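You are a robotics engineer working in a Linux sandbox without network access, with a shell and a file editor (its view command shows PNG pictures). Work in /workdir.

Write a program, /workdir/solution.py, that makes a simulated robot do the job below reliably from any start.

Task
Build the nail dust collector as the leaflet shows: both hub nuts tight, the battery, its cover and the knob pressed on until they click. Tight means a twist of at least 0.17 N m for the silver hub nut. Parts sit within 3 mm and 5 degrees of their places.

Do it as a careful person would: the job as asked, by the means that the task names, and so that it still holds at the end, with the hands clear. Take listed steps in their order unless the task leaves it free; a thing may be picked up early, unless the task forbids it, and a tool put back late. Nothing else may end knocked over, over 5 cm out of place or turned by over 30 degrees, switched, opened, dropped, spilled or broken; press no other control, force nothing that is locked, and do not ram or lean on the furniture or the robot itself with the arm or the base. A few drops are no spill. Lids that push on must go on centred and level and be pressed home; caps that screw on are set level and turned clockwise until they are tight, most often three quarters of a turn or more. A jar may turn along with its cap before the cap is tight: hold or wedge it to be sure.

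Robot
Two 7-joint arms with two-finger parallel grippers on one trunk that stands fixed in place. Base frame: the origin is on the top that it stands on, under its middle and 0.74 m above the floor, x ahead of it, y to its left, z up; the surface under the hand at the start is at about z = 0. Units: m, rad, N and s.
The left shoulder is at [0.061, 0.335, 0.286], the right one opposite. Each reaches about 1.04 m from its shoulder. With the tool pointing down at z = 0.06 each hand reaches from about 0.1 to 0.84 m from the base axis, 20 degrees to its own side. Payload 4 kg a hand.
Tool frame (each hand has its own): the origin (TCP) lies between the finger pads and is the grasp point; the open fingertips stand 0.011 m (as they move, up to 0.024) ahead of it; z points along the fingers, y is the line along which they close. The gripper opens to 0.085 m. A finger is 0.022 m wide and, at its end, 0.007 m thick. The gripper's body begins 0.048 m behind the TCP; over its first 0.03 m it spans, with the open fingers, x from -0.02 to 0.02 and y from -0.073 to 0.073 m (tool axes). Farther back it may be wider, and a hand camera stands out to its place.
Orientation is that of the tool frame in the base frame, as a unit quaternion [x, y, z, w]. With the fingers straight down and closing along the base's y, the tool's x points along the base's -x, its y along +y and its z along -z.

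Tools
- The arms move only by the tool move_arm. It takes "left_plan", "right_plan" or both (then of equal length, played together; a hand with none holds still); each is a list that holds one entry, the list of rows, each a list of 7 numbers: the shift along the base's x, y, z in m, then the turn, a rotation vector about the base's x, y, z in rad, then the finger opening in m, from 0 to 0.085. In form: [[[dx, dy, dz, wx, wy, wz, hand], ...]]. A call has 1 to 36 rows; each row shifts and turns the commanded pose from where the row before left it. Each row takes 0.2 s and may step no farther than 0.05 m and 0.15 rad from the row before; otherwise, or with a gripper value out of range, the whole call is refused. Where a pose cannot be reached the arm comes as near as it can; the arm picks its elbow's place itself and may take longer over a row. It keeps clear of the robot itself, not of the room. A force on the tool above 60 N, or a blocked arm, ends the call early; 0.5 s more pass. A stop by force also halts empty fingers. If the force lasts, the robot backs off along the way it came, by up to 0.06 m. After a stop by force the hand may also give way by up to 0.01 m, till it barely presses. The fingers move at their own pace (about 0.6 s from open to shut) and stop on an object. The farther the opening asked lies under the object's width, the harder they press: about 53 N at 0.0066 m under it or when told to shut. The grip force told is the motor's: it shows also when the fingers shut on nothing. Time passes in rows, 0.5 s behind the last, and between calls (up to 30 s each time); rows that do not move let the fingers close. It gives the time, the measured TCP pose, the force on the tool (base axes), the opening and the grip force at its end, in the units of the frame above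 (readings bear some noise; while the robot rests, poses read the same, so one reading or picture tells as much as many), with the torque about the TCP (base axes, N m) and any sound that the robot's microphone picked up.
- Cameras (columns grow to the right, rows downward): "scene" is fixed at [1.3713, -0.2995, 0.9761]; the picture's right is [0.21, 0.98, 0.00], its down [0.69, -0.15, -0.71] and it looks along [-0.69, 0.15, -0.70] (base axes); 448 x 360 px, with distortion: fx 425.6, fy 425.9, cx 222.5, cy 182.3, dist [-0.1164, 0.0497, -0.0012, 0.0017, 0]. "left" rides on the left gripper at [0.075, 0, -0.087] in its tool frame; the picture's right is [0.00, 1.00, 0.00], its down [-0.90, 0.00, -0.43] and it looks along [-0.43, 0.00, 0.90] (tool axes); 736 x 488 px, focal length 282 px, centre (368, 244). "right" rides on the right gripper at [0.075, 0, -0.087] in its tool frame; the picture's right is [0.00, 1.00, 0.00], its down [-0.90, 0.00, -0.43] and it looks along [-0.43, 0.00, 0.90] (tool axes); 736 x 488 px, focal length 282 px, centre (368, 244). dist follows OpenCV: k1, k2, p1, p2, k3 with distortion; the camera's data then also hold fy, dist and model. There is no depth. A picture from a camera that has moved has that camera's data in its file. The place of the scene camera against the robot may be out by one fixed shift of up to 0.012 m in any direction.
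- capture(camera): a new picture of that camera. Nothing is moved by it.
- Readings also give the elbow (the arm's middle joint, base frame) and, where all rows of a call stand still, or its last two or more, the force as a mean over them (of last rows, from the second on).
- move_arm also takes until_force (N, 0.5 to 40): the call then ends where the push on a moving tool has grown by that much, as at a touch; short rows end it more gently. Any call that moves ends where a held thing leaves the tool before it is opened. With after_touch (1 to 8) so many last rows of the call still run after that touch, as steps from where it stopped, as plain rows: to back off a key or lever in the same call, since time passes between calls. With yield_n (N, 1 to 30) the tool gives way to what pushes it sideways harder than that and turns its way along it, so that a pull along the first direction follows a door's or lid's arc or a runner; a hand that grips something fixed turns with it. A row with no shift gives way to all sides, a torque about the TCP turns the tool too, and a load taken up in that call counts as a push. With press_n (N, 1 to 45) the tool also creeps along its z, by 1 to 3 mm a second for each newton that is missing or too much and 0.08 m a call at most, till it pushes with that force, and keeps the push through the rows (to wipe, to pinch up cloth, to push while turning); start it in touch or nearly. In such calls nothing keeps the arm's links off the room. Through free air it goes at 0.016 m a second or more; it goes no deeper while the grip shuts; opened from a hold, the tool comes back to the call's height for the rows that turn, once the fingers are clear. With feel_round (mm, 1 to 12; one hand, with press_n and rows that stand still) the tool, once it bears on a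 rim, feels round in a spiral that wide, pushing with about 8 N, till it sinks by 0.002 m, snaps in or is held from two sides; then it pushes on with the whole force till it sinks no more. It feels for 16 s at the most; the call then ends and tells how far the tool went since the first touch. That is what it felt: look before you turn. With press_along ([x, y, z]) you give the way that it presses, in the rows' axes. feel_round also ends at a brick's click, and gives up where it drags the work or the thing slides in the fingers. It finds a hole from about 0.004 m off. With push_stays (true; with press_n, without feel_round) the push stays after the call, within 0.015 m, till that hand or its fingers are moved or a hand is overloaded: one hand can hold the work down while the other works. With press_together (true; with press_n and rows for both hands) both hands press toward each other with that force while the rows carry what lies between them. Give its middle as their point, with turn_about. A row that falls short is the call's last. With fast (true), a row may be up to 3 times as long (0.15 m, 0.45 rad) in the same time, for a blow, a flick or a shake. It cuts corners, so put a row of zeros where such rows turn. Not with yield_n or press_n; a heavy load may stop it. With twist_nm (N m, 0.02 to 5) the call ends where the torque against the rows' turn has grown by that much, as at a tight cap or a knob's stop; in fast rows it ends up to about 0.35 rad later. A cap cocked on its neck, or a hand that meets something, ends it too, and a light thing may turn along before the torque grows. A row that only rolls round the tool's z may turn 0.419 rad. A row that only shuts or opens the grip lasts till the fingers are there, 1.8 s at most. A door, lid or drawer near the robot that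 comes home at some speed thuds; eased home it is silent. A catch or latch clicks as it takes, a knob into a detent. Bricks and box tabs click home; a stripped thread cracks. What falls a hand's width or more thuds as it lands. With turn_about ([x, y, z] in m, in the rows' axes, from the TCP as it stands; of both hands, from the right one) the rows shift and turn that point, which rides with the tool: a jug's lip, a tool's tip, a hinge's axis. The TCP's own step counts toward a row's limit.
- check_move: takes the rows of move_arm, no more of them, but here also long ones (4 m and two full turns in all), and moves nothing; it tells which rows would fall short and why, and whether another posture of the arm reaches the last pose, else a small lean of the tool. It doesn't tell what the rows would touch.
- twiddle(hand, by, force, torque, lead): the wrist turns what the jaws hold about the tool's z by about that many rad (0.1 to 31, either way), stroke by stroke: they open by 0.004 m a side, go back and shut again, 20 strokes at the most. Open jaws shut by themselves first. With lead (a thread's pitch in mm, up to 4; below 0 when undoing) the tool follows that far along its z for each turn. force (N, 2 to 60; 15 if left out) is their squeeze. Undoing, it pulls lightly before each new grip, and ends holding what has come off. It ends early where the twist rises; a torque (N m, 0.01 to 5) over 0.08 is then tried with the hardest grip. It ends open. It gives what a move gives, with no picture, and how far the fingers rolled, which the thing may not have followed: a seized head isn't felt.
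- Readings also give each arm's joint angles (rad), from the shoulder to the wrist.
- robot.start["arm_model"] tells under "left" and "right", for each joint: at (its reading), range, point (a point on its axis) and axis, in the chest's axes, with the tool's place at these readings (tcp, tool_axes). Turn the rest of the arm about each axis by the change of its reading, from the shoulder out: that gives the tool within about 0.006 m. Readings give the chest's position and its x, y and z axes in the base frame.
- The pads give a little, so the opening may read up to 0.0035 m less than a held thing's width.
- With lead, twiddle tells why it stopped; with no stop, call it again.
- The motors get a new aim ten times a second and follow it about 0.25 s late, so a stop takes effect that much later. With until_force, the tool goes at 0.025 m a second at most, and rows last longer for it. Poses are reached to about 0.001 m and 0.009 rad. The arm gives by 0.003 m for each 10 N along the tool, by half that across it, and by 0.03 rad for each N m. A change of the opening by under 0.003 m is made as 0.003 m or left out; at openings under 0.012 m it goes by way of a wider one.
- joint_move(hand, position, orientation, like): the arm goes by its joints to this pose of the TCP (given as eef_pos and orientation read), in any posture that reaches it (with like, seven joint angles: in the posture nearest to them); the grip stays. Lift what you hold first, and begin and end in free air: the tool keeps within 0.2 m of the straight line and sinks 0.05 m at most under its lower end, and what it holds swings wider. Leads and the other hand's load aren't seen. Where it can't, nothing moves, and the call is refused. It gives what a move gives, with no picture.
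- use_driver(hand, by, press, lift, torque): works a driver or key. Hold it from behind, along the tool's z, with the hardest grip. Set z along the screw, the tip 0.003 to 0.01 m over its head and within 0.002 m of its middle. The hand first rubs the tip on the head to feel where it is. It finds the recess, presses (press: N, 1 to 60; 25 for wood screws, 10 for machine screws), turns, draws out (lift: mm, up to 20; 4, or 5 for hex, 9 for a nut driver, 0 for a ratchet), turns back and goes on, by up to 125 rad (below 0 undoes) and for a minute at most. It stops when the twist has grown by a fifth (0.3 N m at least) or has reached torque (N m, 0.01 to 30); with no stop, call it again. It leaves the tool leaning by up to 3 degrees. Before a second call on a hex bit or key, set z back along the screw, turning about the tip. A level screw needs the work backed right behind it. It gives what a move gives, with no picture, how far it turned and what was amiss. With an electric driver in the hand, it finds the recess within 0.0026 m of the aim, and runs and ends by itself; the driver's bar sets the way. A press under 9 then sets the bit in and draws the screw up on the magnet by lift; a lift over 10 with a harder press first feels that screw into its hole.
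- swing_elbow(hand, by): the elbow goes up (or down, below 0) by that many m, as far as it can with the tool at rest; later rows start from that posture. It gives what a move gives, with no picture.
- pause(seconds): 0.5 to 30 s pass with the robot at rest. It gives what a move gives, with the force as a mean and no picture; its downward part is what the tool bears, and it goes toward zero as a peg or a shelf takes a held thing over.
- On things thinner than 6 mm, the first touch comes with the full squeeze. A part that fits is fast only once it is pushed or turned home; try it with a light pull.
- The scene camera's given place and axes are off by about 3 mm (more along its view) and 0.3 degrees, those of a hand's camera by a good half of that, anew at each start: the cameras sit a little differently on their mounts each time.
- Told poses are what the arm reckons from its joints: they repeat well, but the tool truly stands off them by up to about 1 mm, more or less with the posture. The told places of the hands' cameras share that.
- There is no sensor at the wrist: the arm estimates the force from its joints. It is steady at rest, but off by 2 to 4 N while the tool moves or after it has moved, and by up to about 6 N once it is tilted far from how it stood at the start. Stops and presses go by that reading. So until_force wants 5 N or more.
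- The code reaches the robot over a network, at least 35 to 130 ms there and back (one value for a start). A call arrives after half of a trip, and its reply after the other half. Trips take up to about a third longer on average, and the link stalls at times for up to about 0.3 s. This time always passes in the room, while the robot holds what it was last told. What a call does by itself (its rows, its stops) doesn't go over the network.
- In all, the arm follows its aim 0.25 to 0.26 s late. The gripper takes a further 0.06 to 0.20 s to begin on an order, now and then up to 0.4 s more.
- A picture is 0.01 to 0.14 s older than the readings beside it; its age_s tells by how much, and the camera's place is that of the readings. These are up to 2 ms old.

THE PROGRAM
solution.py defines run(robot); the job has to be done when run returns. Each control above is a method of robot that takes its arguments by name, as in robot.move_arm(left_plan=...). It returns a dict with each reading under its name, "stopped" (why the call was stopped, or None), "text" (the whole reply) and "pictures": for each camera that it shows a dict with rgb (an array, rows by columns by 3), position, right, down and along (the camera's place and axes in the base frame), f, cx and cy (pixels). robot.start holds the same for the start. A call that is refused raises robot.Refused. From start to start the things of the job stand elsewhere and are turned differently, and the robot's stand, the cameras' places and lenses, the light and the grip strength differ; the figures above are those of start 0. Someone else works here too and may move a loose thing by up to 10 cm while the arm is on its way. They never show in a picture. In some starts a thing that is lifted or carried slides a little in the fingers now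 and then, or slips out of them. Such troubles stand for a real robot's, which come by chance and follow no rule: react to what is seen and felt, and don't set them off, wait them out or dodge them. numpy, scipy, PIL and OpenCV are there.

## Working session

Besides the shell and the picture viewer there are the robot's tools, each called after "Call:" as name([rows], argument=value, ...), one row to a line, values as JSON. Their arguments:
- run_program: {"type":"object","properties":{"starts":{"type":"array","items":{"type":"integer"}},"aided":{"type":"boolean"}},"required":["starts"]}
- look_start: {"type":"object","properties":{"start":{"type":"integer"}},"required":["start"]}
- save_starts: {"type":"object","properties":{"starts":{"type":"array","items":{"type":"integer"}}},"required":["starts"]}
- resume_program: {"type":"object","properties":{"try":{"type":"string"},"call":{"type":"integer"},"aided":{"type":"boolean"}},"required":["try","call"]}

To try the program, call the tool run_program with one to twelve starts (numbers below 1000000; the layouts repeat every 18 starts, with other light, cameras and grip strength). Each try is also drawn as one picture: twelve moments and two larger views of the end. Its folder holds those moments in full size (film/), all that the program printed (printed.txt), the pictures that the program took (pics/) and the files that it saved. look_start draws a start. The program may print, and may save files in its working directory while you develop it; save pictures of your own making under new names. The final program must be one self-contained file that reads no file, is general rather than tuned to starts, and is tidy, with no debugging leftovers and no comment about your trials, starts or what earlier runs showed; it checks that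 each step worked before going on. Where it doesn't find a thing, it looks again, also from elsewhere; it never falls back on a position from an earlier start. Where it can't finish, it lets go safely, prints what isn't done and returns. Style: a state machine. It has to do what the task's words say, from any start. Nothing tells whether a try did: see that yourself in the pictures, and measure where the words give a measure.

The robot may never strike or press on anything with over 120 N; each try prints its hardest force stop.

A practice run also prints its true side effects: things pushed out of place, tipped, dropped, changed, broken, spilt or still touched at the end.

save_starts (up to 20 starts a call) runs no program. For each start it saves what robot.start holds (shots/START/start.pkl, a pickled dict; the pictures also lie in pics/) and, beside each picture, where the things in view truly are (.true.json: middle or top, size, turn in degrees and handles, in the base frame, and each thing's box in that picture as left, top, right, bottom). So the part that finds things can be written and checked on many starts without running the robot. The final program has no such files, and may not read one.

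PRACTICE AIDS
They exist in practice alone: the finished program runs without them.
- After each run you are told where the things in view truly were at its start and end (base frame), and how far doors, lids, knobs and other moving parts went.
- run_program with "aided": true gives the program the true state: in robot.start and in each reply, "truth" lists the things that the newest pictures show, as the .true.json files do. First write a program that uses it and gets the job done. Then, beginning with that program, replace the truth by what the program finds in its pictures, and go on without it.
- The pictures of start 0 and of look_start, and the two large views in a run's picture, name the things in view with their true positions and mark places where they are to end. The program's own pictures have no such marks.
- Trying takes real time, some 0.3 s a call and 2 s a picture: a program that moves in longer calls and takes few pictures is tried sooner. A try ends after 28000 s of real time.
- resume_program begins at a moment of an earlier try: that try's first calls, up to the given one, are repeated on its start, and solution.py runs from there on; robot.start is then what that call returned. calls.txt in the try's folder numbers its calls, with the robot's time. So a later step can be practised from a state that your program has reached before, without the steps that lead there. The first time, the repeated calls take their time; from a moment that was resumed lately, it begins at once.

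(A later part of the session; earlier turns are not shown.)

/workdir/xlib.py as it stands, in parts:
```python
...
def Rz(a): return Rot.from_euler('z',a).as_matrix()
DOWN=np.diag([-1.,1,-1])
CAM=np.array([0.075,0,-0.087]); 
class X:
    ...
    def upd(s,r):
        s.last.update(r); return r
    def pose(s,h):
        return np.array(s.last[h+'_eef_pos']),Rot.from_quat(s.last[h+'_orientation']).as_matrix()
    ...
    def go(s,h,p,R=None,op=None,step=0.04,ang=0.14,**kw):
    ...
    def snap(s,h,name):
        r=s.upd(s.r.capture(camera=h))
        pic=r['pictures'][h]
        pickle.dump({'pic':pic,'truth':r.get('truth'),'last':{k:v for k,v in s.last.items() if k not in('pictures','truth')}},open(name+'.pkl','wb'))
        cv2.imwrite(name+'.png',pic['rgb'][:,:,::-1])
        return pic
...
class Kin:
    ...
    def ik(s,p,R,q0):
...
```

```bash
cd /workdir; cat >> xlib.py <<'EOF'
def wrap(a): return (a+np.pi)%(2*np.pi)-np.pi
SH={'left':np.array([0.06,0.33]),'right':np.array([0.06,-0.33])}
SG={'left':-1,'right':1}
def split(R):
    z=R[:,2]; ax=np.cross([0,0,-1.],z); s=np.linalg.norm(ax)
    tv=ax/s*np.arctan2(s,-z[2]) if s>1e-9 else np.zeros(3)
    M=Rot.from_rotvec(-tv).as_matrix()@R@DOWN
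    return np.arctan2(M[1,0],M[0,0]),tv
def join(yaw,tv=(0,0,0)): return Rot.from_rotvec(tv).as_matrix()@Rz(yaw)@DOWN
def azim(h,p,R):
    w=(np.array(p)-0.31*R[:,2])[:2]-SH[h]; return np.arctan2(w[1],w[0])
def _rows(s,h,p,R,op=None,step=0.045,ang=0.14):
    p0,R0=s.pose(h)
    if R is None: R=R0
    if op is None: op=s.open[h]
    y0,t0=split(R0); y1,t1=split(R)
    dy=wrap(y1-y0); q7=s.last[h+'_joint angles'][6]+SG[h]*(dy-(azim(h,p,R)-azim(h,p0,R0)))
    if abs(q7)>np.pi: dy-=SG[h]*2*np.pi*np.sign(q7)
    d=np.array(p)-p0
    n=int(max(1,np.ceil(np.linalg.norm(d)/step),np.ceil(np.hypot(dy,np.linalg.norm(t1-t0))/ang)))
    out=[];Rp=R0
    for i in range(1,n+1):
        Ri=join(y0+dy*i/n,t0+(t1-t0)*i/n)
        out.append([*map(float,d/n),*map(float,Rot.from_matrix(Ri@Rp.T).as_rotvec()),float(op)]); Rp=Ri
    return out
X.rows=_rows
def posture(s,h,p,yaw):
    k=Kin(s.r.start,h); R=join(yaw)
    q,e=k.ik(np.array(p),R,[0,.6,0,1.3,0,1.2,0])
    r=s.upd(s.r.joint_move(hand=h,position=list(map(float,p)),orientation=list(map(float,Rot.from_matrix(R).as_quat())),like=list(map(float,q))))
    print('posture',h,np.round(q,2),r[h+'_joint angles'],r['time_s'],r['stopped'])
X.posture=posture
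EOF
cat > x2.py <<'EOF'
def run(robot):
    x=X(robot)
    T=robot.start['truth']
    def get(n,i=0): return [t for t in T if t['name']==n][i]
    x.go('left',[0.35,0.35,0.42])
    h='right'
    x.posture(h,[0.4,-0.3,0.33],-1.57)
    b=get('dust collector base')
    items=[('base',b,0.19),('motor',get('fan motor'),0.19),('imp',get('fan impeller'),0.15),('filt',get('pleated dust filter'),0.16),('knob',get('speed knob'),0.14),('nut',get('silver hub nut'),0.14),('bat',get('orange battery pack'),0.15),('grille',get('steel grille'),0.21),('rest',get('wrist rest'),0.22),('shroud',get('fan shroud'),0.22)]
    for k,yaw in enumerate((-np.pi/2,np.pi,np.pi/2)):
        for n,t,z in items:
            c=np.array(t['centre'])
            R=Rz(yaw)@DOWN
            p,_=x.pose(h); x.go(h,[p[0],p[1],max(p[2],0.14)])
            cam=np.array([c[0],c[1],z])+R[:,0]*(0.02 if k==0 else 0.06)
            p=cam-R@CAM
            x.go(h,[p[0],p[1],max(0.14,p[2])],R)
            x.go(h,p,R)
            x.snap(h,f'{n}_{k}')
EOF
cat xlib.py x2.py > solution.py
```

```text
(no output)
```

Call:
run_program(starts=[1], aided=true)

```text
start 1: the program ran to its end; ended at 152 s after 123 calls; force stops 0; side effects: none; picture: runs/005_start1/film.png
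truly, at the start (base frame, m): dust collector base middle [0.512, -0.12, 0.029], turned 2.0 degrees; fan motor middle [0.703, -0.291, 0.037], turned 8.0 degrees; fan impeller middle [0.684, -0.192, 0.018], turned 2.0 degrees; pleated dust filter middle [0.68, -0.072, 0.021], turned 2.0 degrees; fan motor middle [0.82, -0.273, 0.037], turned 62.0 degrees; fan impeller middle [0.808, -0.191, 0.018], turned 152.0 degrees; pleated dust filter middle [0.788, -0.069, 0.021], turned 2.0 degrees; fan shroud middle [0.286, -0.078, 0.046], turned 2.0 degrees; steel grille middle [0.295, -0.294, 0.018], turned 2.0 degrees; wrist rest middle [0.292, -0.189, 0.048], turned 2.0 degrees; silver hub nut middle [0.446, -0.26, 0.014], turned 2.0 degrees; silver hub nut middle [0.506, -0.258, 0.014], turned 2.0 degrees; orange battery pack middle [0.463, -0.314, 0.02], turned 2.0 degrees; battery cover middle [0.578, -0.31, 0.015], turned 2.0 degrees; speed knob middle [0.581, -0.253, 0.016], turned 2.0 degrees; dust collector leaflet middle [0.552, 0.155, 0.133], turned 2.0 degrees
truly, at the end (base frame, m): dust collector base middle [0.512, -0.12, 0.029], turned 2.0 degrees; fan motor middle [0.703, -0.291, 0.037], turned 8.0 degrees; fan impeller middle [0.684, -0.192, 0.018], turned 2.0 degrees; pleated dust filter middle [0.68, -0.072, 0.021], turned 2.0 degrees; fan motor middle [0.82, -0.273, 0.037], turned 62.0 degrees; fan impeller middle [0.808, -0.191, 0.018], turned 152.0 degrees; pleated dust filter middle [0.788, -0.069, 0.021], turned 2.0 degrees; fan shroud middle [0.286, -0.078, 0.046], turned 2.0 degrees; steel grille middle [0.295, -0.294, 0.018], turned 2.0 degrees; wrist rest middle [0.292, -0.189, 0.048], turned 2.0 degrees; silver hub nut middle [0.446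, -0.26, 0.014], turned 2.0 degrees; silver hub nut middle [0.506, -0.258, 0.014], turned 2.0 degrees; orange battery pack middle [0.463, -0.314, 0.02], turned 2.0 degrees; battery cover middle [0.578, -0.31, 0.015], turned 2.0 degrees; speed knob middle [0.581, -0.253, 0.016], turned 2.0 degrees; dust collector board middle [0.514, -0.182, 0.004], turned 2.0 degrees
t go [ 0.5814 -0.2377  0.14  ] err mm [ 0.  -0.4  0.8] ang None F [-0.3, -1.8, -0.4] w 0.0851 q [0.415, 0.689, 0.41, 1.468, -0.293, 1.042, -1.518] t 133.1
right go [ 0.446 -0.245  0.14 ] err mm [-0.4  0.8  0.2] ang [-0.003 -0.006  0.003] F [-0.6, -1.4, -0.8] w 0.0851 q [0.538, 0.431, 0.431, 1.948, -0.239, 0.808, -1.545] t 134.5
right go [ 0.446 -0.245  0.053] err mm [-0.2 -0.3 -0.8] ang [0.001 0.004 0.001] F [-0.7, -0.3, 0.7] w 0.0851 q [0.45, 0.614, 0.335, 2.021, -0.363, 0.571, -1.431] t 135.7
right go [ 0.4458 -0.2453  0.14  ] err mm [-0.4 -0.9  0.3] ang None F [-0.8, -1.6, -0.3] w 0.0851 q [0.531, 0.435, 0.436, 1.941, -0.25, 0.82, -1.527] t 137.1
right go [ 0.463 -0.299  0.14 ] err mm [0.7 0.5 0.5] ang [0.003 0.006 0.001] F [-1.0, -0.3, 0.5] w 0.0851 q [0.389, 0.457, 0.44, 1.906, -0.26, 0.84, -1.382] t 138.2
right go [ 0.463 -0.299  0.063] err mm [-0.3 -0.6 -1.1] ang [-0.004  0.001 -0.006] F [0.2, -0.2, 0.1] w 0.0851 q [0.337, 0.606, 0.368, 1.988, -0.358, 0.611, -1.307] t 139.2
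right go [ 0.4627 -0.2996  0.14  ] err mm [0.2 1.  1. ] ang None F [-0.1, -0.3, 0.0] w 0.0851 q [0.408, 0.452, 0.456, 1.915, -0.258, 0.829, -1.395] t 140.5
right go [ 0.295 -0.279  0.14 ] err mm [-0.4 -0.3 -0.6] ang [ 0.003 -0.003  0.003] F [0.6, -1.1, 1.2] w 0.0851 q [0.63, 0.129, 0.476, 2.395, -0.105, 0.632, -1.641] t 142.2
right go [ 0.295 -0.279  0.123] err mm [ 0.6 -0.8  0. ] ang [0.001 0.004 0.001] F [-0.5, -0.5, 0.3] w 0.0851 q [0.6, 0.187, 0.463, 2.417, -0.159, 0.565, -1.578] t 143.0
right go [ 0.2956 -0.2798  0.14  ] err mm [0.4 0.5 0.4] ang None F [-0.8, -0.5, -0.4] w 0.0851 q [0.635, 0.134, 0.476, 2.384, -0.098, 0.648, -1.651] t 144.0
right go [ 0.292 -0.174  0.14 ] err mm [-0.2 -1.2  0.3] ang [0.004 0.001 0.   ] F [-0.7, 0.4, 0.4] w 0.0851 q [0.883, 0.204, 0.354, 2.285, -0.119, 0.667, -2.014] t 146.0
right go [ 0.292 -0.174  0.133] err mm [ 0.2 -0.2 -0.3] ang [-0.001 -0.004  0.   ] F [-2.1, 0.4, 0.8] w 0.0851 q [0.888, 0.225, 0.349, 2.297, -0.122, 0.634, -2.018] t 146.9
right go [ 0.2922 -0.1742  0.14  ] err mm [-0.5  1.2 -1. ] ang None F [-0.5, -0.7, 0.4] w 0.0851 q [0.899, 0.209, 0.354, 2.286, -0.108, 0.66, -2.039] t 148.7
right go [ 0.286 -0.063  0.14 ] err mm [-0.2  0.2  0.6] ang [ 0.003 -0.    -0.003] F [-1.1, -1.8, -1.1] w 0.0851 q [1.087, 0.337, 0.286, 2.079, -0.143, 0.742, -2.283] t 150.7
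right go [ 0.286 -0.063  0.133] err mm [-0.1 -1.   0. ] ang [-0.004  0.007 -0.001] F [-0.1, -0.9, -0.1] w 0.0851 q [1.082, 0.356, 0.283, 2.084, -0.15, 0.728, -2.276] t 151.5
```

```bash
cd /workdir; ls runs; head -2 runs/005_start1/printed.txt;  awk 'NR%3==2' runs/005_start1/printed.txt | cut -d' ' -f3- | sed 's/ang.*q / q /'
```

```text
002_start1
003_start1
004_start1
005_start1
left go [0.35 0.35 0.42] err mm [ 0.4 -0.2  2. ] ang None F [0.7, -0.4, 2.1] w 0.0851 q [-1.602, -0.162, -1.265, 1.515, -0.152, 1.676, -2.822] t 15.2
posture right [0.08 0.08 0.   1.7  0.   1.36 1.49] [0.131, 0.079, 0.054, 1.703, -0.005, 1.36, 1.499] 20.7 None
[0.08 0.08 0.   1.7  0.   1.36 1.49] [0.131, 0.079, 0.054, 1.703, -0.005, 1.36, 1.499] 20.7 None
[ 0.512 -0.175  0.103] err mm [-0.2 -1.4 -0.2]  q [0.284, 0.632, -0.061, 1.686, 0.049, 0.829, 1.199] t 25.1
[ 0.703 -0.346  0.103] err mm [ 0.1 -1.1 -0. ]  q [-0.045, 0.983, -0.044, 0.937, 0.04, 1.229, 1.574] t 31.4
[ 0.684 -0.247  0.063] err mm [1.6 0.1 0.8]  q [0.106, 0.99, -0.058, 1.059, 0.058, 1.091, 1.41] t 35.4
[ 0.68  -0.127  0.073] err mm [ 0.2  0.7 -0. ]  q [0.3, 1.033, -0.044, 0.927, 0.044, 1.178, 1.23] t 41.1
[ 0.581 -0.308  0.053] err mm [ 0.8 -0.2  0.2]  q [0.003, 0.792, -0.061, 1.552, 0.058, 0.805, 1.484] t 45.4
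[ 0.446 -0.315  0.053] err mm [ 0.3  0.2 -0.9]  q [-0.003, 0.592, -0.059, 2.039, 0.077, 0.517, 1.456] t 49.4
[ 0.463 -0.369  0.063] err mm [-0.3 -0.2 -0.8]  q [-0.138, 0.593, -0.054, 1.972, 0.056, 0.581, 1.616] t 53.1
[ 0.295 -0.349  0.123] err mm [-0.1  0.3  0.1]  q [-0.157, 0.175, -0.082, 2.417, 0.03, 0.553, 1.62] t 56.8
[ 0.292 -0.244  0.133] err mm [-0.7 -1.1  0.4]  q [0.141, 0.166, -0.227, 2.374, 0.061, 0.6, 1.161] t 59.9
[ 0.286 -0.133  0.133] err mm [0.4 0.6 0.5]  q [0.454, 0.284, -0.309, 2.211, 0.129, 0.665, 0.724] t 64.5
[ 0.497 -0.12   0.103] err mm [-0.4  0.2  0.5]  q [0.546, 0.642, 0.152, 1.665, -0.117, 0.848, -0.34] t 69.3
[ 0.688 -0.291  0.103] err mm [-0.5  0.4 -0.1]  q [0.127, 0.937, 0.152, 1.037, -0.127, 1.176, 0.01] t 73.5
[ 0.669 -0.192  0.063] err mm [ 1.  -0.3 -0.9]  q [0.281, 0.979, 0.138, 1.086, -0.131, 1.089, -0.145] t 76.9
[ 0.665 -0.072  0.073] err mm [ 0.3  0.7 -0.7]  q [0.464, 1.049, 0.169, 0.897, -0.159, 1.204, -0.319] t 82.6
[ 0.566 -0.253  0.053] err mm [-0.  -0.1  0.4]  q [0.236, 0.77, 0.138, 1.602, -0.131, 0.78, -0.042] t 88.4
[ 0.431 -0.26   0.053] err mm [-0.3  0.   0.8]  q [0.26, 0.571, 0.106, 2.079, -0.126, 0.497, -0.059] t 93.9
[ 0.448 -0.314  0.063] err mm [ 0.   0.6 -0.8]  q [0.145, 0.567, 0.143, 2.032, -0.145, 0.555, 0.103] t 97.7
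[ 0.28  -0.294  0.123] err mm [0.3 0.2 0.2]  q [0.295, 0.147, 0.148, 2.454, -0.033, 0.55, -0.126] t 102.1
[ 0.277 -0.189  0.133] err mm [-0.2  0.4  0.5]  q [0.572, 0.183, 0.0, 2.342, 0.0, 0.616, -0.569] t 106.7
[ 0.271 -0.078  0.133] err mm [-0.9 -0.1 -0.2]  q [0.845, 0.314, -0.031, 2.145, 0.016, 0.684, -0.89] t 110.0
[ 0.512 -0.105  0.103] err mm [ 0.4 -0.6 -0.4]  q [0.691, 0.691, 0.375, 1.607, -0.302, 0.894, -1.773] t 115.0
[ 0.703 -0.276  0.103] err mm [0.8 0.1 1.8]  q [0.227, 0.993, 0.372, 0.941, -0.325, 1.257, -1.484] t 119.0
[ 0.684 -0.177  0.063] err mm [0.5 1.2 1.2]  q [0.386, 1.026, 0.36, 1.009, -0.339, 1.15, -1.625] t 122.3
[ 0.68  -0.057  0.073] err mm [-0.2  0.1  0.1]  q [0.527, 1.115, 0.36, 0.77, -0.337, 1.299, -1.836] t 126.5
[ 0.581 -0.238  0.053] err mm [ 0.4  0.3 -1.1]  q [0.389, 0.817, 0.363, 1.546, -0.349, 0.84, -1.475] t 131.5
[ 0.446 -0.245  0.053] err mm [-0.2 -0.3 -0.8]  q [0.45, 0.614, 0.335, 2.021, -0.363, 0.571, -1.431] t 135.7
[ 0.463 -0.299  0.063] err mm [-0.3 -0.6 -1.1]  q [0.337, 0.606, 0.368, 1.988, -0.358, 0.611, -1.307] t 139.2
[ 0.295 -0.279  0.123] err mm [ 0.6 -0.8  0. ]  q [0.6, 0.187, 0.463, 2.417, -0.159, 0.565, -1.578] t 143.0
[ 0.292 -0.174  0.133] err mm [ 0.2 -0.2 -0.3]  q [0.888, 0.225, 0.349, 2.297, -0.122, 0.634, -2.018] t 146.9
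[ 0.286 -0.063  0.133] err mm [-0.1 -1.   0. ]  q [1.082, 0.356, 0.283, 2.084, -0.15, 0.728, -2.276] t 151.5
```

```bash
cd /workdir; cat > vt.py <<'EOF'
import numpy as np, cv2, pickle
def proj(pic,P):
    d=np.atleast_2d(P)-pic['position']; z=d@pic['along']
    return np.c_[pic['cx']+pic['f']*(d@pic['right'])/z,pic['cy']+pic['f']*(d@pic['down'])/z]
def load(f): return pickle.load(open(f,'rb'))
def crop(pic,P,half,size=440):
    uv=proj(pic,P)[0]; r=half*pic['f']/np.linalg.norm(np.array(P)-pic['position'])
    s=size/(2*r); M=np.array([[s,0,size/2-s*uv[0]],[0,s,size/2-s*uv[1]]])
    return cv2.warpAffine(pic['rgb'][:,:,::-1],M,(size,size),flags=cv2.INTER_CUBIC)
def ortho(pic,c,yaw,z,half,res):
    n=int(2*half/res); g=(np.arange(n)-n/2+.5)*res; U,V=np.meshgrid(g,-g)
    P=np.c_[c[0]+np.cos(yaw)*U.ravel()-np.sin(yaw)*V.ravel(),c[1]+np.sin(yaw)*U.ravel()+np.cos(yaw)*V.ravel(),np.full(n*n,z)]
    uv=proj(pic,P).astype(np.float32).reshape(n,n,2)
    return cv2.remap(pic['rgb'][:,:,::-1],uv[...,0],uv[...,1],cv2.INTER_CUBIC)
def gam(im,g=0.6): return (255*(im/255.)**g).astype(np.uint8)
def mont(ims,cols,f='v/a.png'):
    ims=list(ims)
    while len(ims)%cols: ims.append(np.zeros_like(ims[0]))
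    cv2.imwrite(f,np.vstack([np.hstack(ims[i:i+cols]) for i in range(0,len(ims),cols)]))
EOF
python3 -c "
from vt import *
C={'motor':([0.703,-0.291,0.037],0.05),'imp':([0.684,-0.192,0.018],0.05),'filt':([0.68,-0.072,0.021],0.06)}
mont([gam(crop(load(f'runs/005_start1/{n}_{k}.pkl')['pic'],*C[n]),0.7) for n in C for k in range(3)],3)
C={'grille':([0.295,-0.294,0.018],0.11),'rest':([0.292,-0.189,0.048],0.11),'shroud':([0.286,-0.078,0.046],0.14)}
mont([gam(crop(load(f'runs/005_start1/{n}_{k}.pkl')['pic'],*C[n]),0.8) for n in C for k in range(3)],3,'v/b.png')
"
```

```text
(no output)
```

View /workdir/v/a.png

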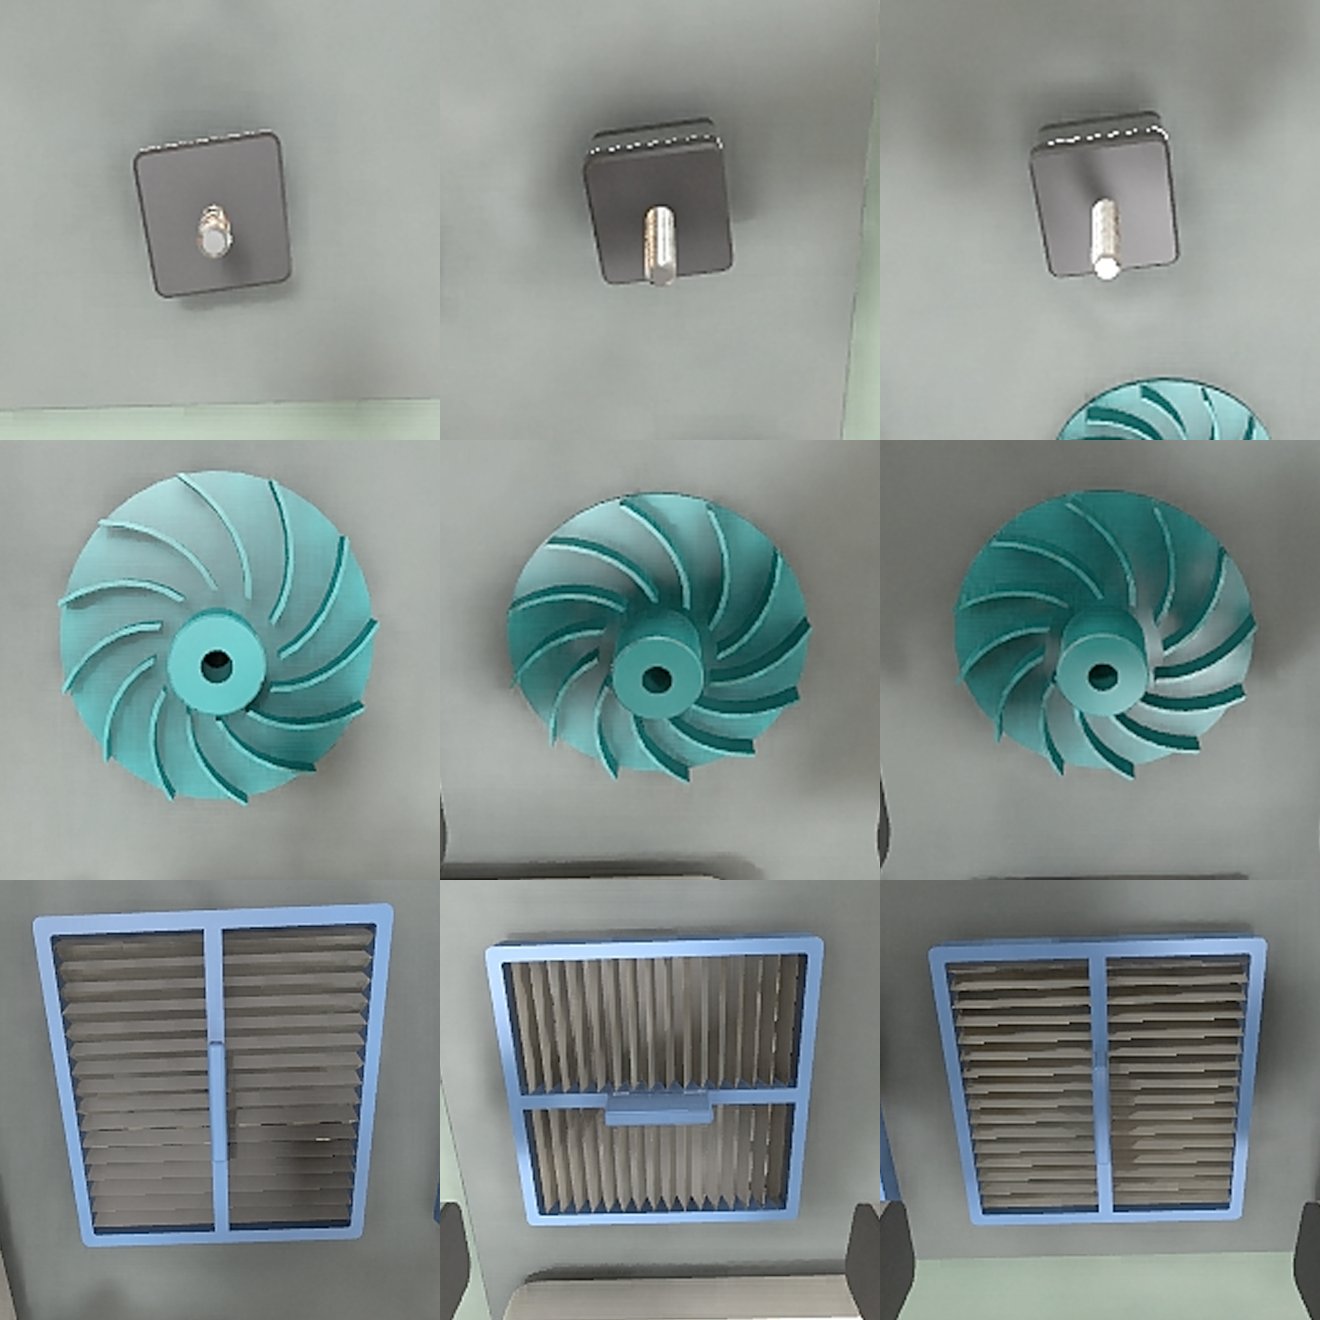

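View /workdir/v/b.png

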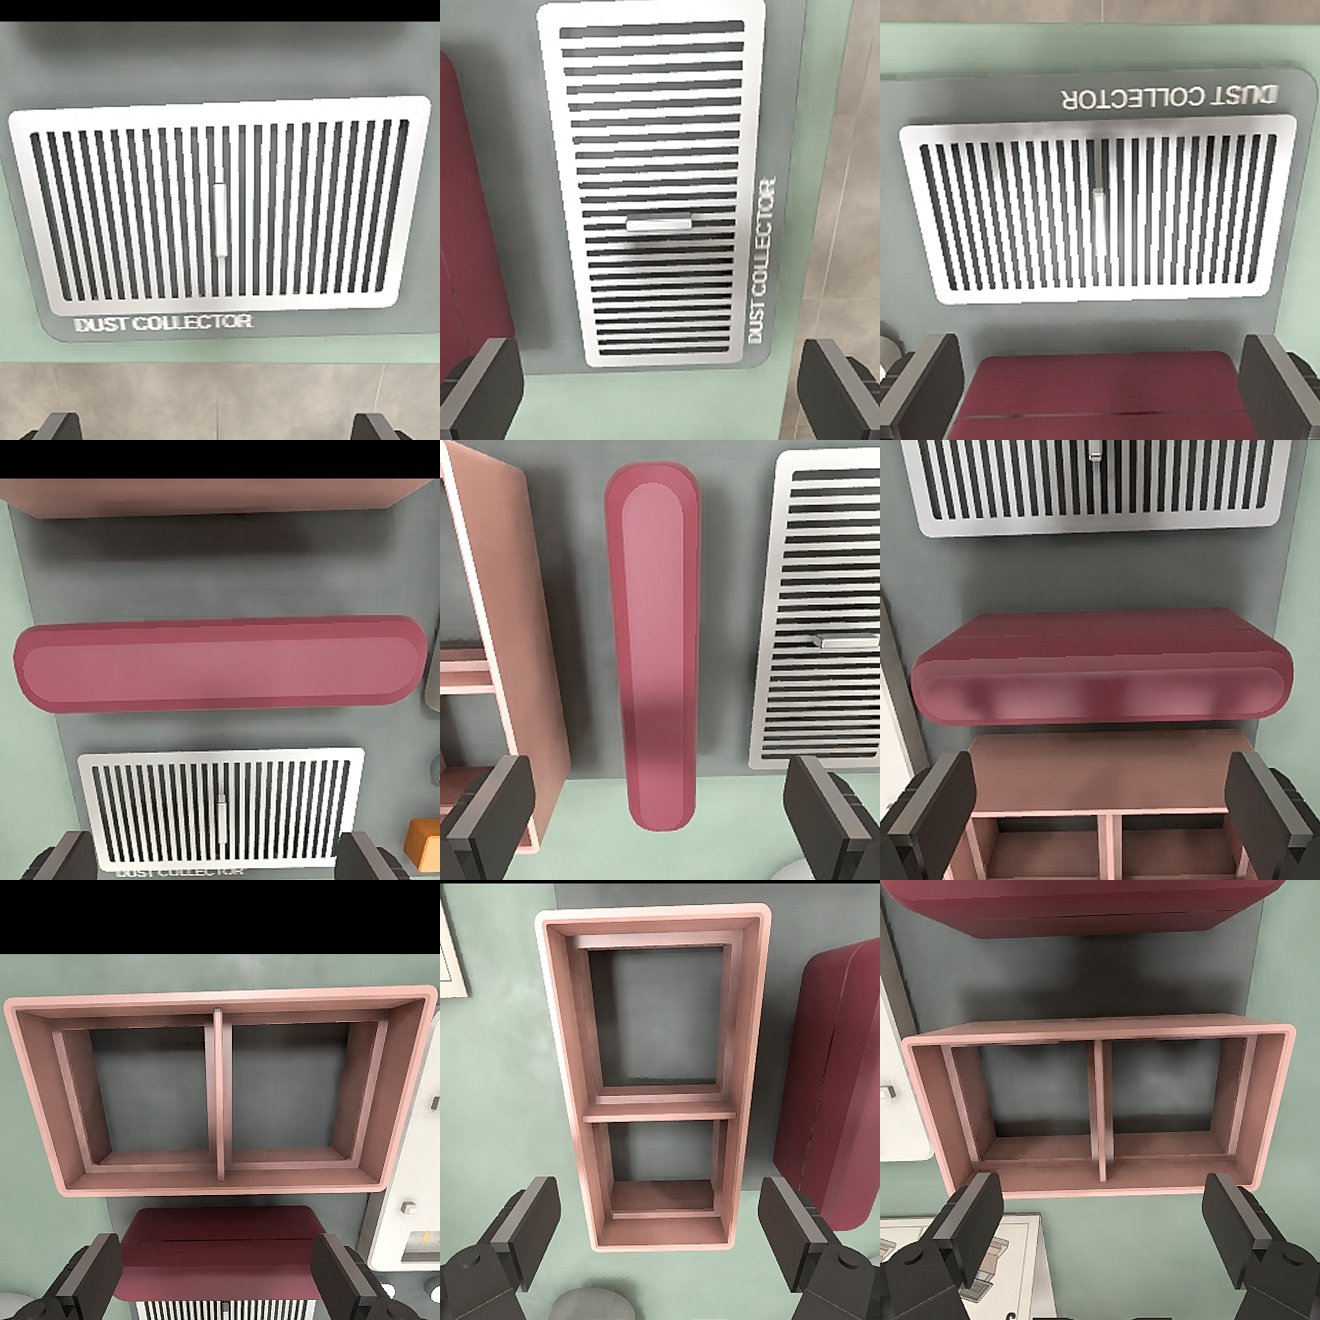

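```bash
cd /workdir; python3 -c "
from vt import *
C={'knob':([0.581,-0.253,0.016],0.025),'nut':([0.446,-0.26,0.014],0.025),'bat':([0.463,-0.314,0.02],0.05)}
ims=[gam(crop(load(f'runs/005_start1/{n}_{k}.pkl')['pic'],*C[n],330),0.7) for n in C for k in range(3)]
ims+=[gam(crop(load(f'runs/005_start1/knob_{k}.pkl')['pic'],[0.578,-0.31,0.015],0.05,330),0.7) for k in range(3)]
mont([ims[j*3+i] for i in range(3) for j in range(4)],4)
ims=[]
for k in range(3):
  pic=load(f'runs/005_start1/base_{k}.pkl')['pic']
  ims.append(ortho(pic,[0.512,-0.12],np.radians(2),0.03,0.11,0.00033))
pic=load(f'runs/004_start1/base_0.pkl')['pic']
ims.append(ortho(pic,[0.512,-0.12],np.radians(2),0.03,0.11,0.00033))
mont(ims,2,'v/b.png')
"
```

```text
(no output)
```

View /workdir/v/a.png

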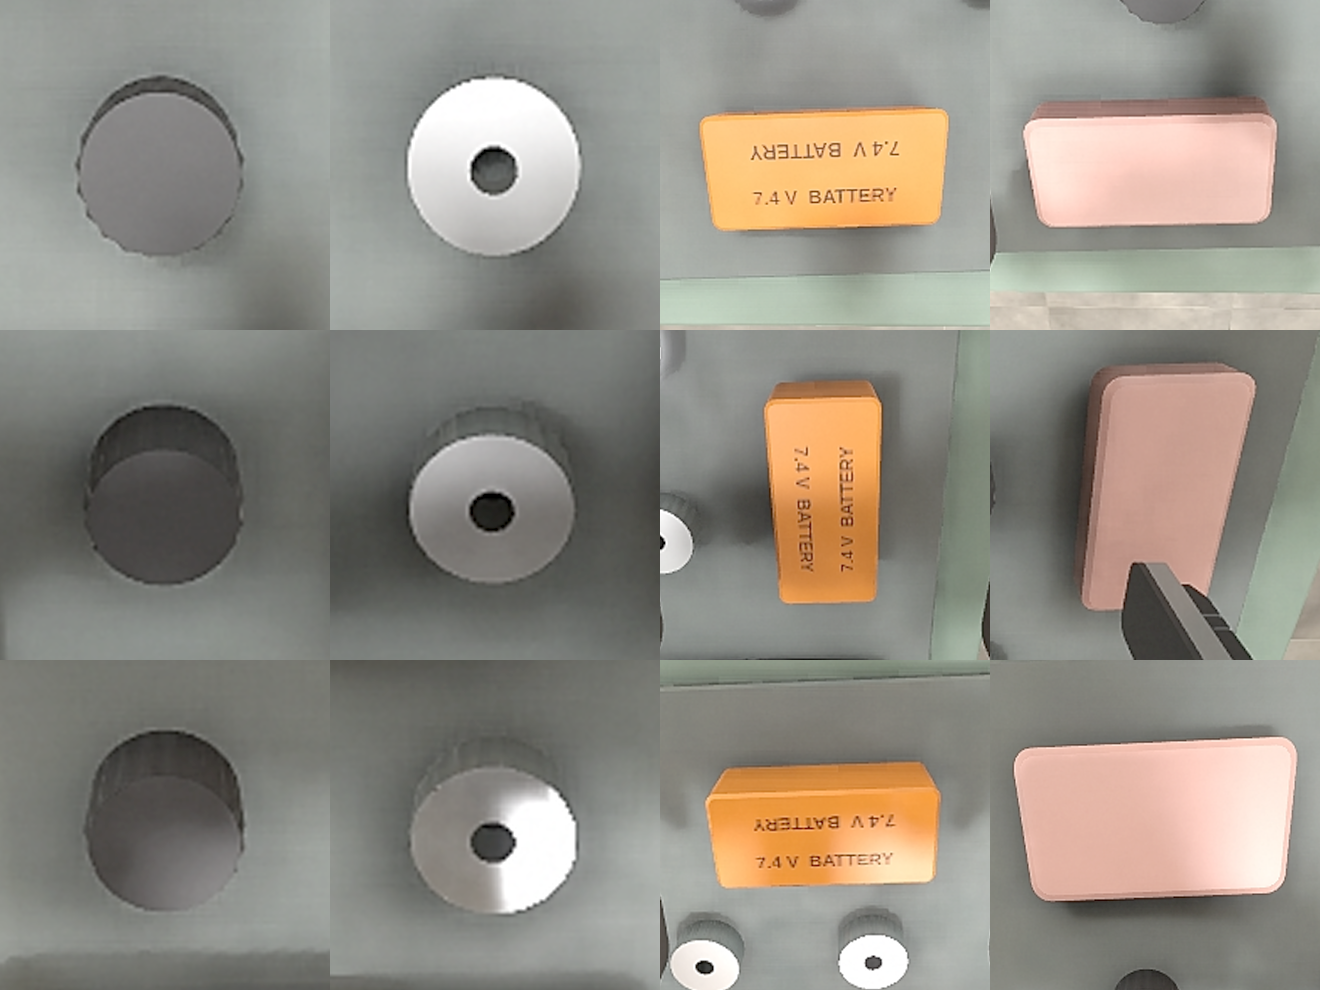

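View /workdir/v/b.png

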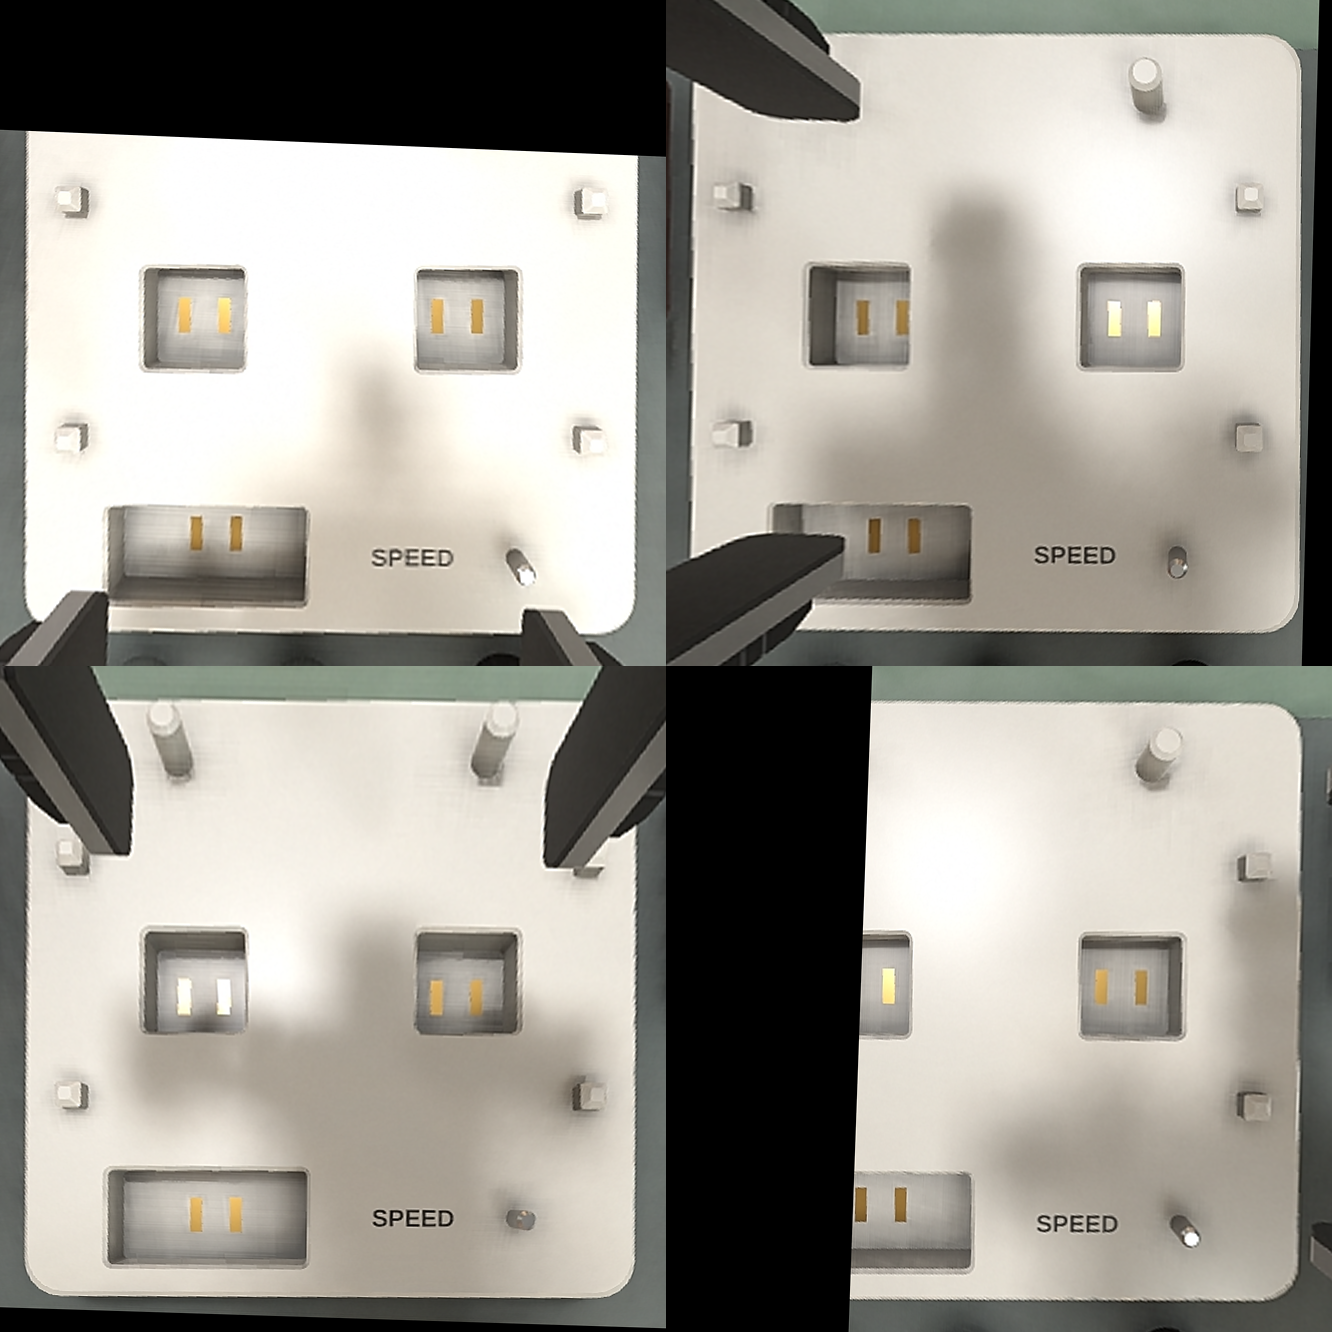

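```bash
cd /workdir; python3 -c "
import pickle,numpy as np,glob
from scipy.spatial.transform import Rotation as Rot
np.set_printoptions(precision=4,suppress=True)
for s in range(0,18,3):
    d=pickle.load(open(f'shots/{s}/start.pkl','rb'))
    for h in ('left','right'):
        p=d['pictures'][h];R=Rot.from_quat(d[h+'_orientation']).as_matrix()
        print(s,h,R.T@(p['position']-d[h+'_eef_pos']),R.T@p['along'],R.T@p['right'],p['f'],p['cx'],p['cy'],p.keys() if s==0 else '')
A=[]
for f in glob.glob('runs/005_start1/*.pkl'):
    d=pickle.load(open(f,'rb'));p=d['pic'];d=d['last'];h='right';R=Rot.from_quat(d[h+'_orientation']).as_matrix()
    A.append(np.r_[R.T@(p['position']-d[h+'_eef_pos']),R.T@p['along'],R.T@p['right']])
print(np.mean(A,0),np.std(A,0))
"
python3 -c "
from vt import *
ims=[cv2.resize(cv2.imread(f'shots/{s}/pics/000_{h}.png'),None,fx=.45,fy=.45,interpolation=cv2.INTER_AREA) for s in (2,3,5,6,7,9,10,12,13,14,15,17) for h in ('left','right')]
mont(ims,4)
"
```

```text
0 left [ 0.0744  0.0002 -0.0874] [-0.4326  0.0011  0.9016] [ 0.0003  1.     -0.001 ] 281.8 368.0 244.0 dict_keys(['position', 'right', 'down', 'along', 'f', 'cx', 'cy', 'age_s', 'rgb'])
0 right [ 0.0742  0.0002 -0.0879] [-0.4327  0.0008  0.9016] [ 0.0002  1.     -0.0008] 281.8 368.0 244.0 dict_keys(['position', 'right', 'down', 'along', 'f', 'cx', 'cy', 'age_s', 'rgb'])
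3 left [ 0.0742  0.0007 -0.0876] [-0.43    0.0009  0.9029] [ 0.0004  1.     -0.0008] 281.8 368.0 244.0 
3 right [ 0.0741  0.0013 -0.088 ] [-0.4301  0.0014  0.9028] [-0.0011  1.     -0.0021] 281.8 368.0 244.0 
6 left [ 0.0758 -0.0006 -0.0876] [-0.4314 -0.0011  0.9022] [0.0009 1.     0.0015] 281.8 368.0 244.0 
6 right [ 0.0753 -0.0011 -0.0875] [-0.4319  0.      0.9019] [0.0018 1.     0.0009] 281.8 368.0 244.0 
9 left [ 0.0756  0.0004 -0.0873] [-0.4302  0.0002  0.9027] [0.0013 1.     0.0004] 281.8 368.0 244.0 
9 right [ 0.0759  0.0005 -0.0877] [-0.4309 -0.0004  0.9024] [0.0003 1.     0.0005] 281.8 368.0 244.0 
12 left [ 0.0752  0.0006 -0.0876] [-0.429  -0.0001  0.9033] [-0.0005  1.     -0.0002] 281.8 368.0 244.0 
12 right [ 0.0754  0.0011 -0.0877] [-0.4288  0.0007  0.9034] [ 0.0002  1.     -0.0007] 281.8 368.0 244.0 
15 left [ 0.076  -0.0006 -0.0877] [-0.4317  0.0014  0.902 ] [ 0.0015  1.     -0.0008] 281.8 368.0 244.0 
15 right [ 0.0762 -0.001  -0.0879] [-0.4308  0.0017  0.9025] [ 0.0017  1.     -0.0011] 281.8 368.0 244.0 
[ 0.0747  0.0001 -0.0878 -0.4299  0.0002  0.9029  0.0006  1.      0.0001] [0.0009 0.0012 0.0005 0.0009 0.0014 0.0004 0.0012 0.     0.0015]
```

View /workdir/v/a.png

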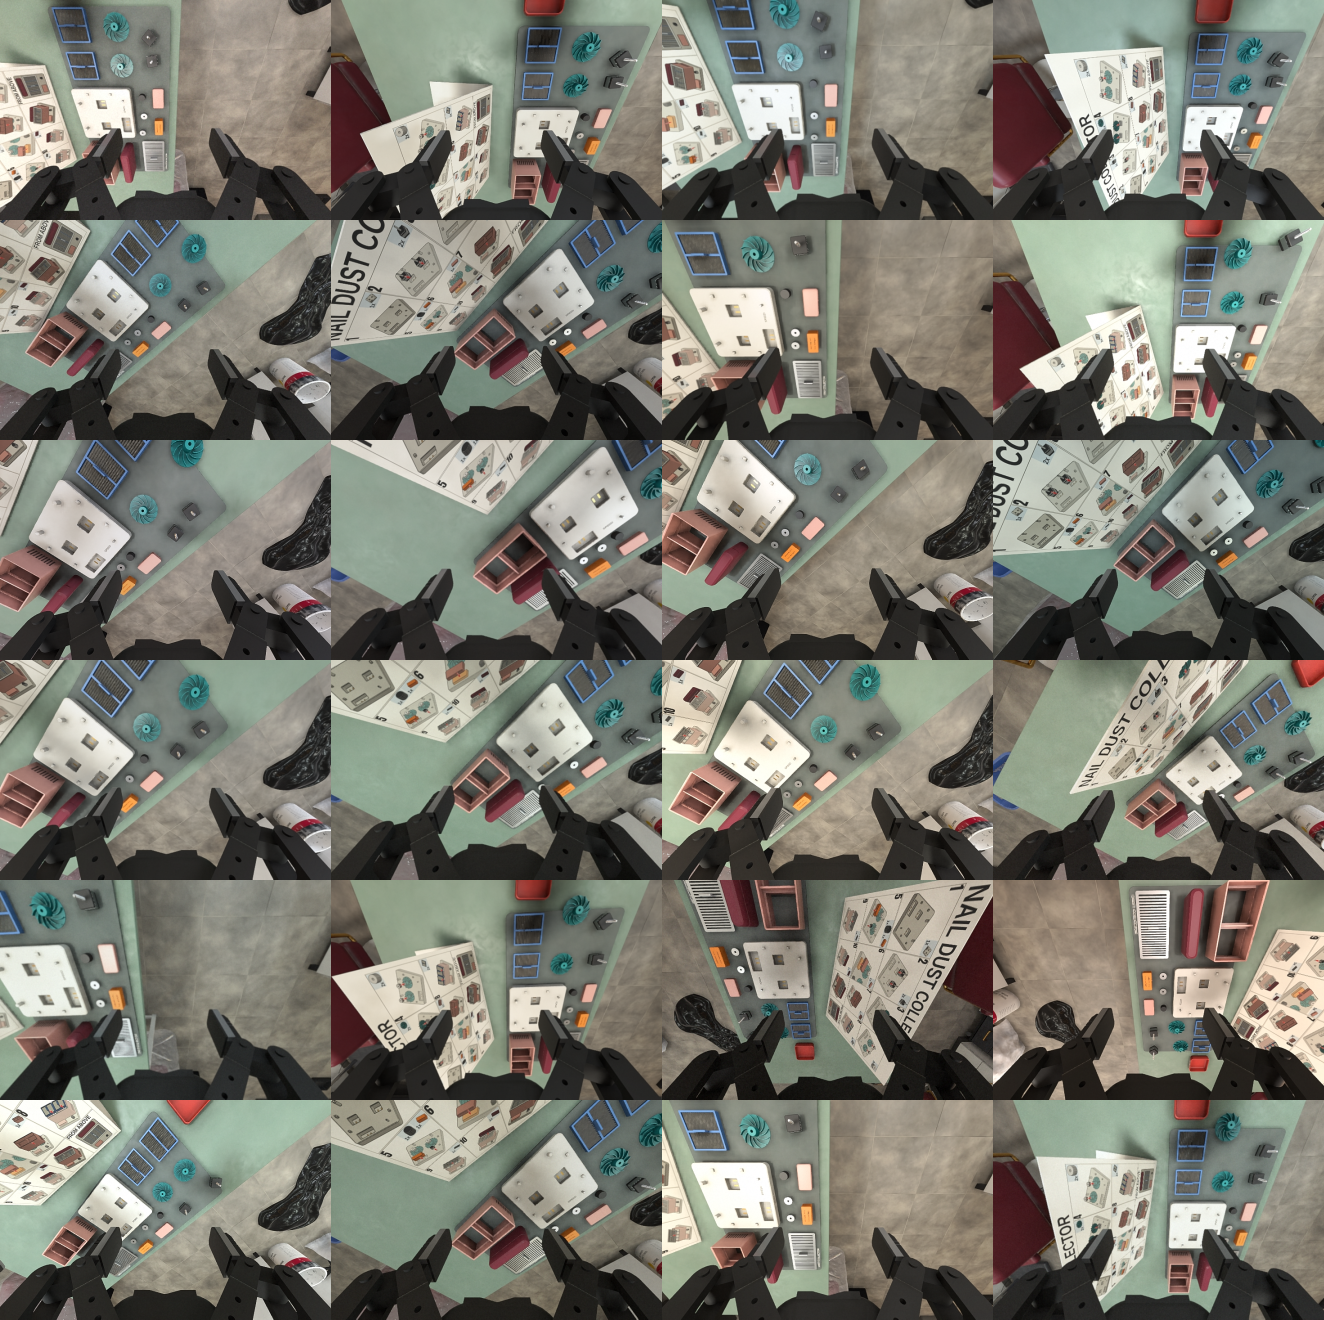

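```bash
cd /workdir; python3 -c "
import pickle,numpy as np,glob
from scipy.spatial.transform import Rotation as Rot
np.set_printoptions(precision=2,suppress=True,linewidth=150)
a=np.radians(25.48)
M=np.array([[0,1,0],[-np.cos(a),0,-np.sin(a)],[-np.sin(a),0,np.cos(a)]])
for f in sorted(glob.glob('runs/005_start1/*.pkl'),key=lambda f:f[-5])[::2]:
    d=pickle.load(open(f,'rb'));p=d['pic'];d=d['last'];h='right';R=Rot.from_quat(d[h+'_orientation']).as_matrix()
    e=p['position']-d[h+'_eef_pos']-R@[0.075,0,-0.0875]
    Rc=np.array([p['right'],p['down'],p['along']]).T
    w=Rot.from_matrix(Rc@(R@M.T).T).as_rotvec()
    print(f[16:].ljust(14),'world',e*1000,'tool',R.T@e*1000,'rot world',w*1000,'tool',R.T@w*1000,p['age_s'])
"
```

```text
imp_0.pkl      world [-1.73 -0.55  0.01] tool [-0.54 -1.73 -0.02] rot world [-0.5   0.18 -0.85] tool [ 0.19 -0.5   0.84] 0.039
motor_0.pkl    world [-1.33 -0.22  0.11] tool [-0.23 -1.33 -0.1 ] rot world [-0.13 -1.07  0.27] tool [-1.07 -0.13 -0.26] 0.045
grille_0.pkl   world [-1.46 -0.1   0.2 ] tool [-0.1  -1.46 -0.2 ] rot world [-0.69 -1.31  2.54] tool [-1.32 -0.69 -2.54] 0.054
rest_0.pkl     world [-1.18 -0.1   0.48] tool [-0.09 -1.18 -0.49] rot world [-0.22 -0.11 -0.52] tool [-0.11 -0.22  0.52] 0.054
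base_0.pkl     world [-1.27 -0.3   0.3 ] tool [-0.31 -1.27 -0.3 ] rot world [-0.87  1.14  1.09] tool [ 1.13 -0.87 -1.09] 0.046
motor_1.pkl    world [-1.3  -0.52  0.4 ] tool [-1.3   0.53 -0.4 ] rot world [ 1.37 -0.34 -0.05] tool [1.37 0.34 0.05] 0.047
base_1.pkl     world [-1.27 -0.28  0.05] tool [-1.27  0.27 -0.05] rot world [ 1.47 -0.63  1.18] tool [ 1.46  0.65 -1.18] 0.035
bat_1.pkl      world [-2.05 -0.13  1.  ] tool [-2.05  0.12 -0.99] rot world [ 1.37 -3.89  0.78] tool [ 1.36  3.89 -0.78] 0.024
nut_1.pkl      world [-1.42 -0.37  0.25] tool [-1.43  0.37 -0.25] rot world [ 0.06  0.68 -0.32] tool [ 0.06 -0.68  0.33] 0.036
knob_1.pkl     world [-1.47 -0.07  0.45] tool [-1.48  0.07 -0.45] rot world [ 1.52 -1.22  0.27] tool [ 1.51  1.22 -0.27] 0.042
motor_2.pkl    world [-1.9 -0.5 -0.8] tool [0.5 1.9 0.8] rot world [-0.65  1.73  0.98] tool [-1.73  0.65 -0.98] 0.052
rest_2.pkl     world [-1.43 -0.12  0.69] tool [ 0.12  1.43 -0.7 ] rot world [-2.1  -1.64 -0.01] tool [1.64 2.1  0.01] 0.039
filt_2.pkl     world [-1.31 -0.45  0.51] tool [ 0.45  1.31 -0.51] rot world [ 0.05 -0.27  0.74] tool [ 0.27 -0.05 -0.74] 0.046
grille_2.pkl   world [-1.38 -0.48  0.11] tool [ 0.47  1.38 -0.1 ] rot world [ 1.16 -1.97  1.3 ] tool [ 1.97 -1.15 -1.31] 0.055
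imp_2.pkl      world [-1.88 -1.93 -1.88] tool [1.94 1.9  1.86] rot world [ 0.75  4.66 -1.17] tool [-4.65 -0.74  1.19] 0.051
```

```bash
cd /workdir; python3 -c "
import pickle
d=pickle.load(open('runs/005_start1/imp_2.pkl','rb'))
print(d['last']['text']); print(d['last'].keys()); print(d['last']['right_eef_pos'],d['last']['time_s'])
"; grep -n "0.684 -0.177  0.063" runs/005_start1/printed.txt; grep -n " 12[1-3]\.. s" runs/005_start1/calls.txt; cat runs/005_start1/pics/*right.json | head -c 400
```

```text
taken
dict_keys(['stopped', 'text', 'time_s', 'left_eef_pos', 'left_orientation', 'left_force', 'left_ft_torque', 'left_gripper_width', 'left_gripper_force', 'left_joint angles', 'left_elbow', 'right_eef_pos', 'right_orientation', 'right_force', 'right_ft_torque', 'right_gripper_width', 'right_gripper_force', 'right_joint angles', 'right_elbow', 'chest position', 'chest axes', 'arm_model', "left joints allow a turn about the tool's z of", 'left_mean force', 'right_mean force', "right joints allow a turn about the tool's z of", 'taken'])
[0.6845, -0.1758, 0.0642] 122.3
71:right go [ 0.684 -0.177  0.063] err mm [0.5 1.2 1.2] ang [ 0.004 -0.007  0.   ] F [-1.8, -0.4, 1.4] w 0.0851 q [0.386, 1.026, 0.36, 1.009, -0.339, 1.15, -1.625] t 122.3
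93:93 121.2 s move_arm
94:94 122.3 s move_arm
95:95 122.4 s capture
96:96 123.5 s move_arm
{"position": [0.2746, -0.297, 0.4353], "right": [0.0004, 1.0, 0.001], "down": [0.9024, -0.0008, 0.4308], "along": [0.4308, 0.0008, -0.9024], "f": 281.8, "cx": 368.0, "cy": 244.0, "age_s": 0.027}{"position": [0.5112, -0.1017, 0.1906], "right": [1.0, -0.0046, -0.004], "down": [-0.0024, -0.9024, 0.431], "along": [-0.0055, -0.431, -0.9024], "f": 281.8, "cx": 368.0, "cy": 244.0, "age_s": 0.046}{"positi
```

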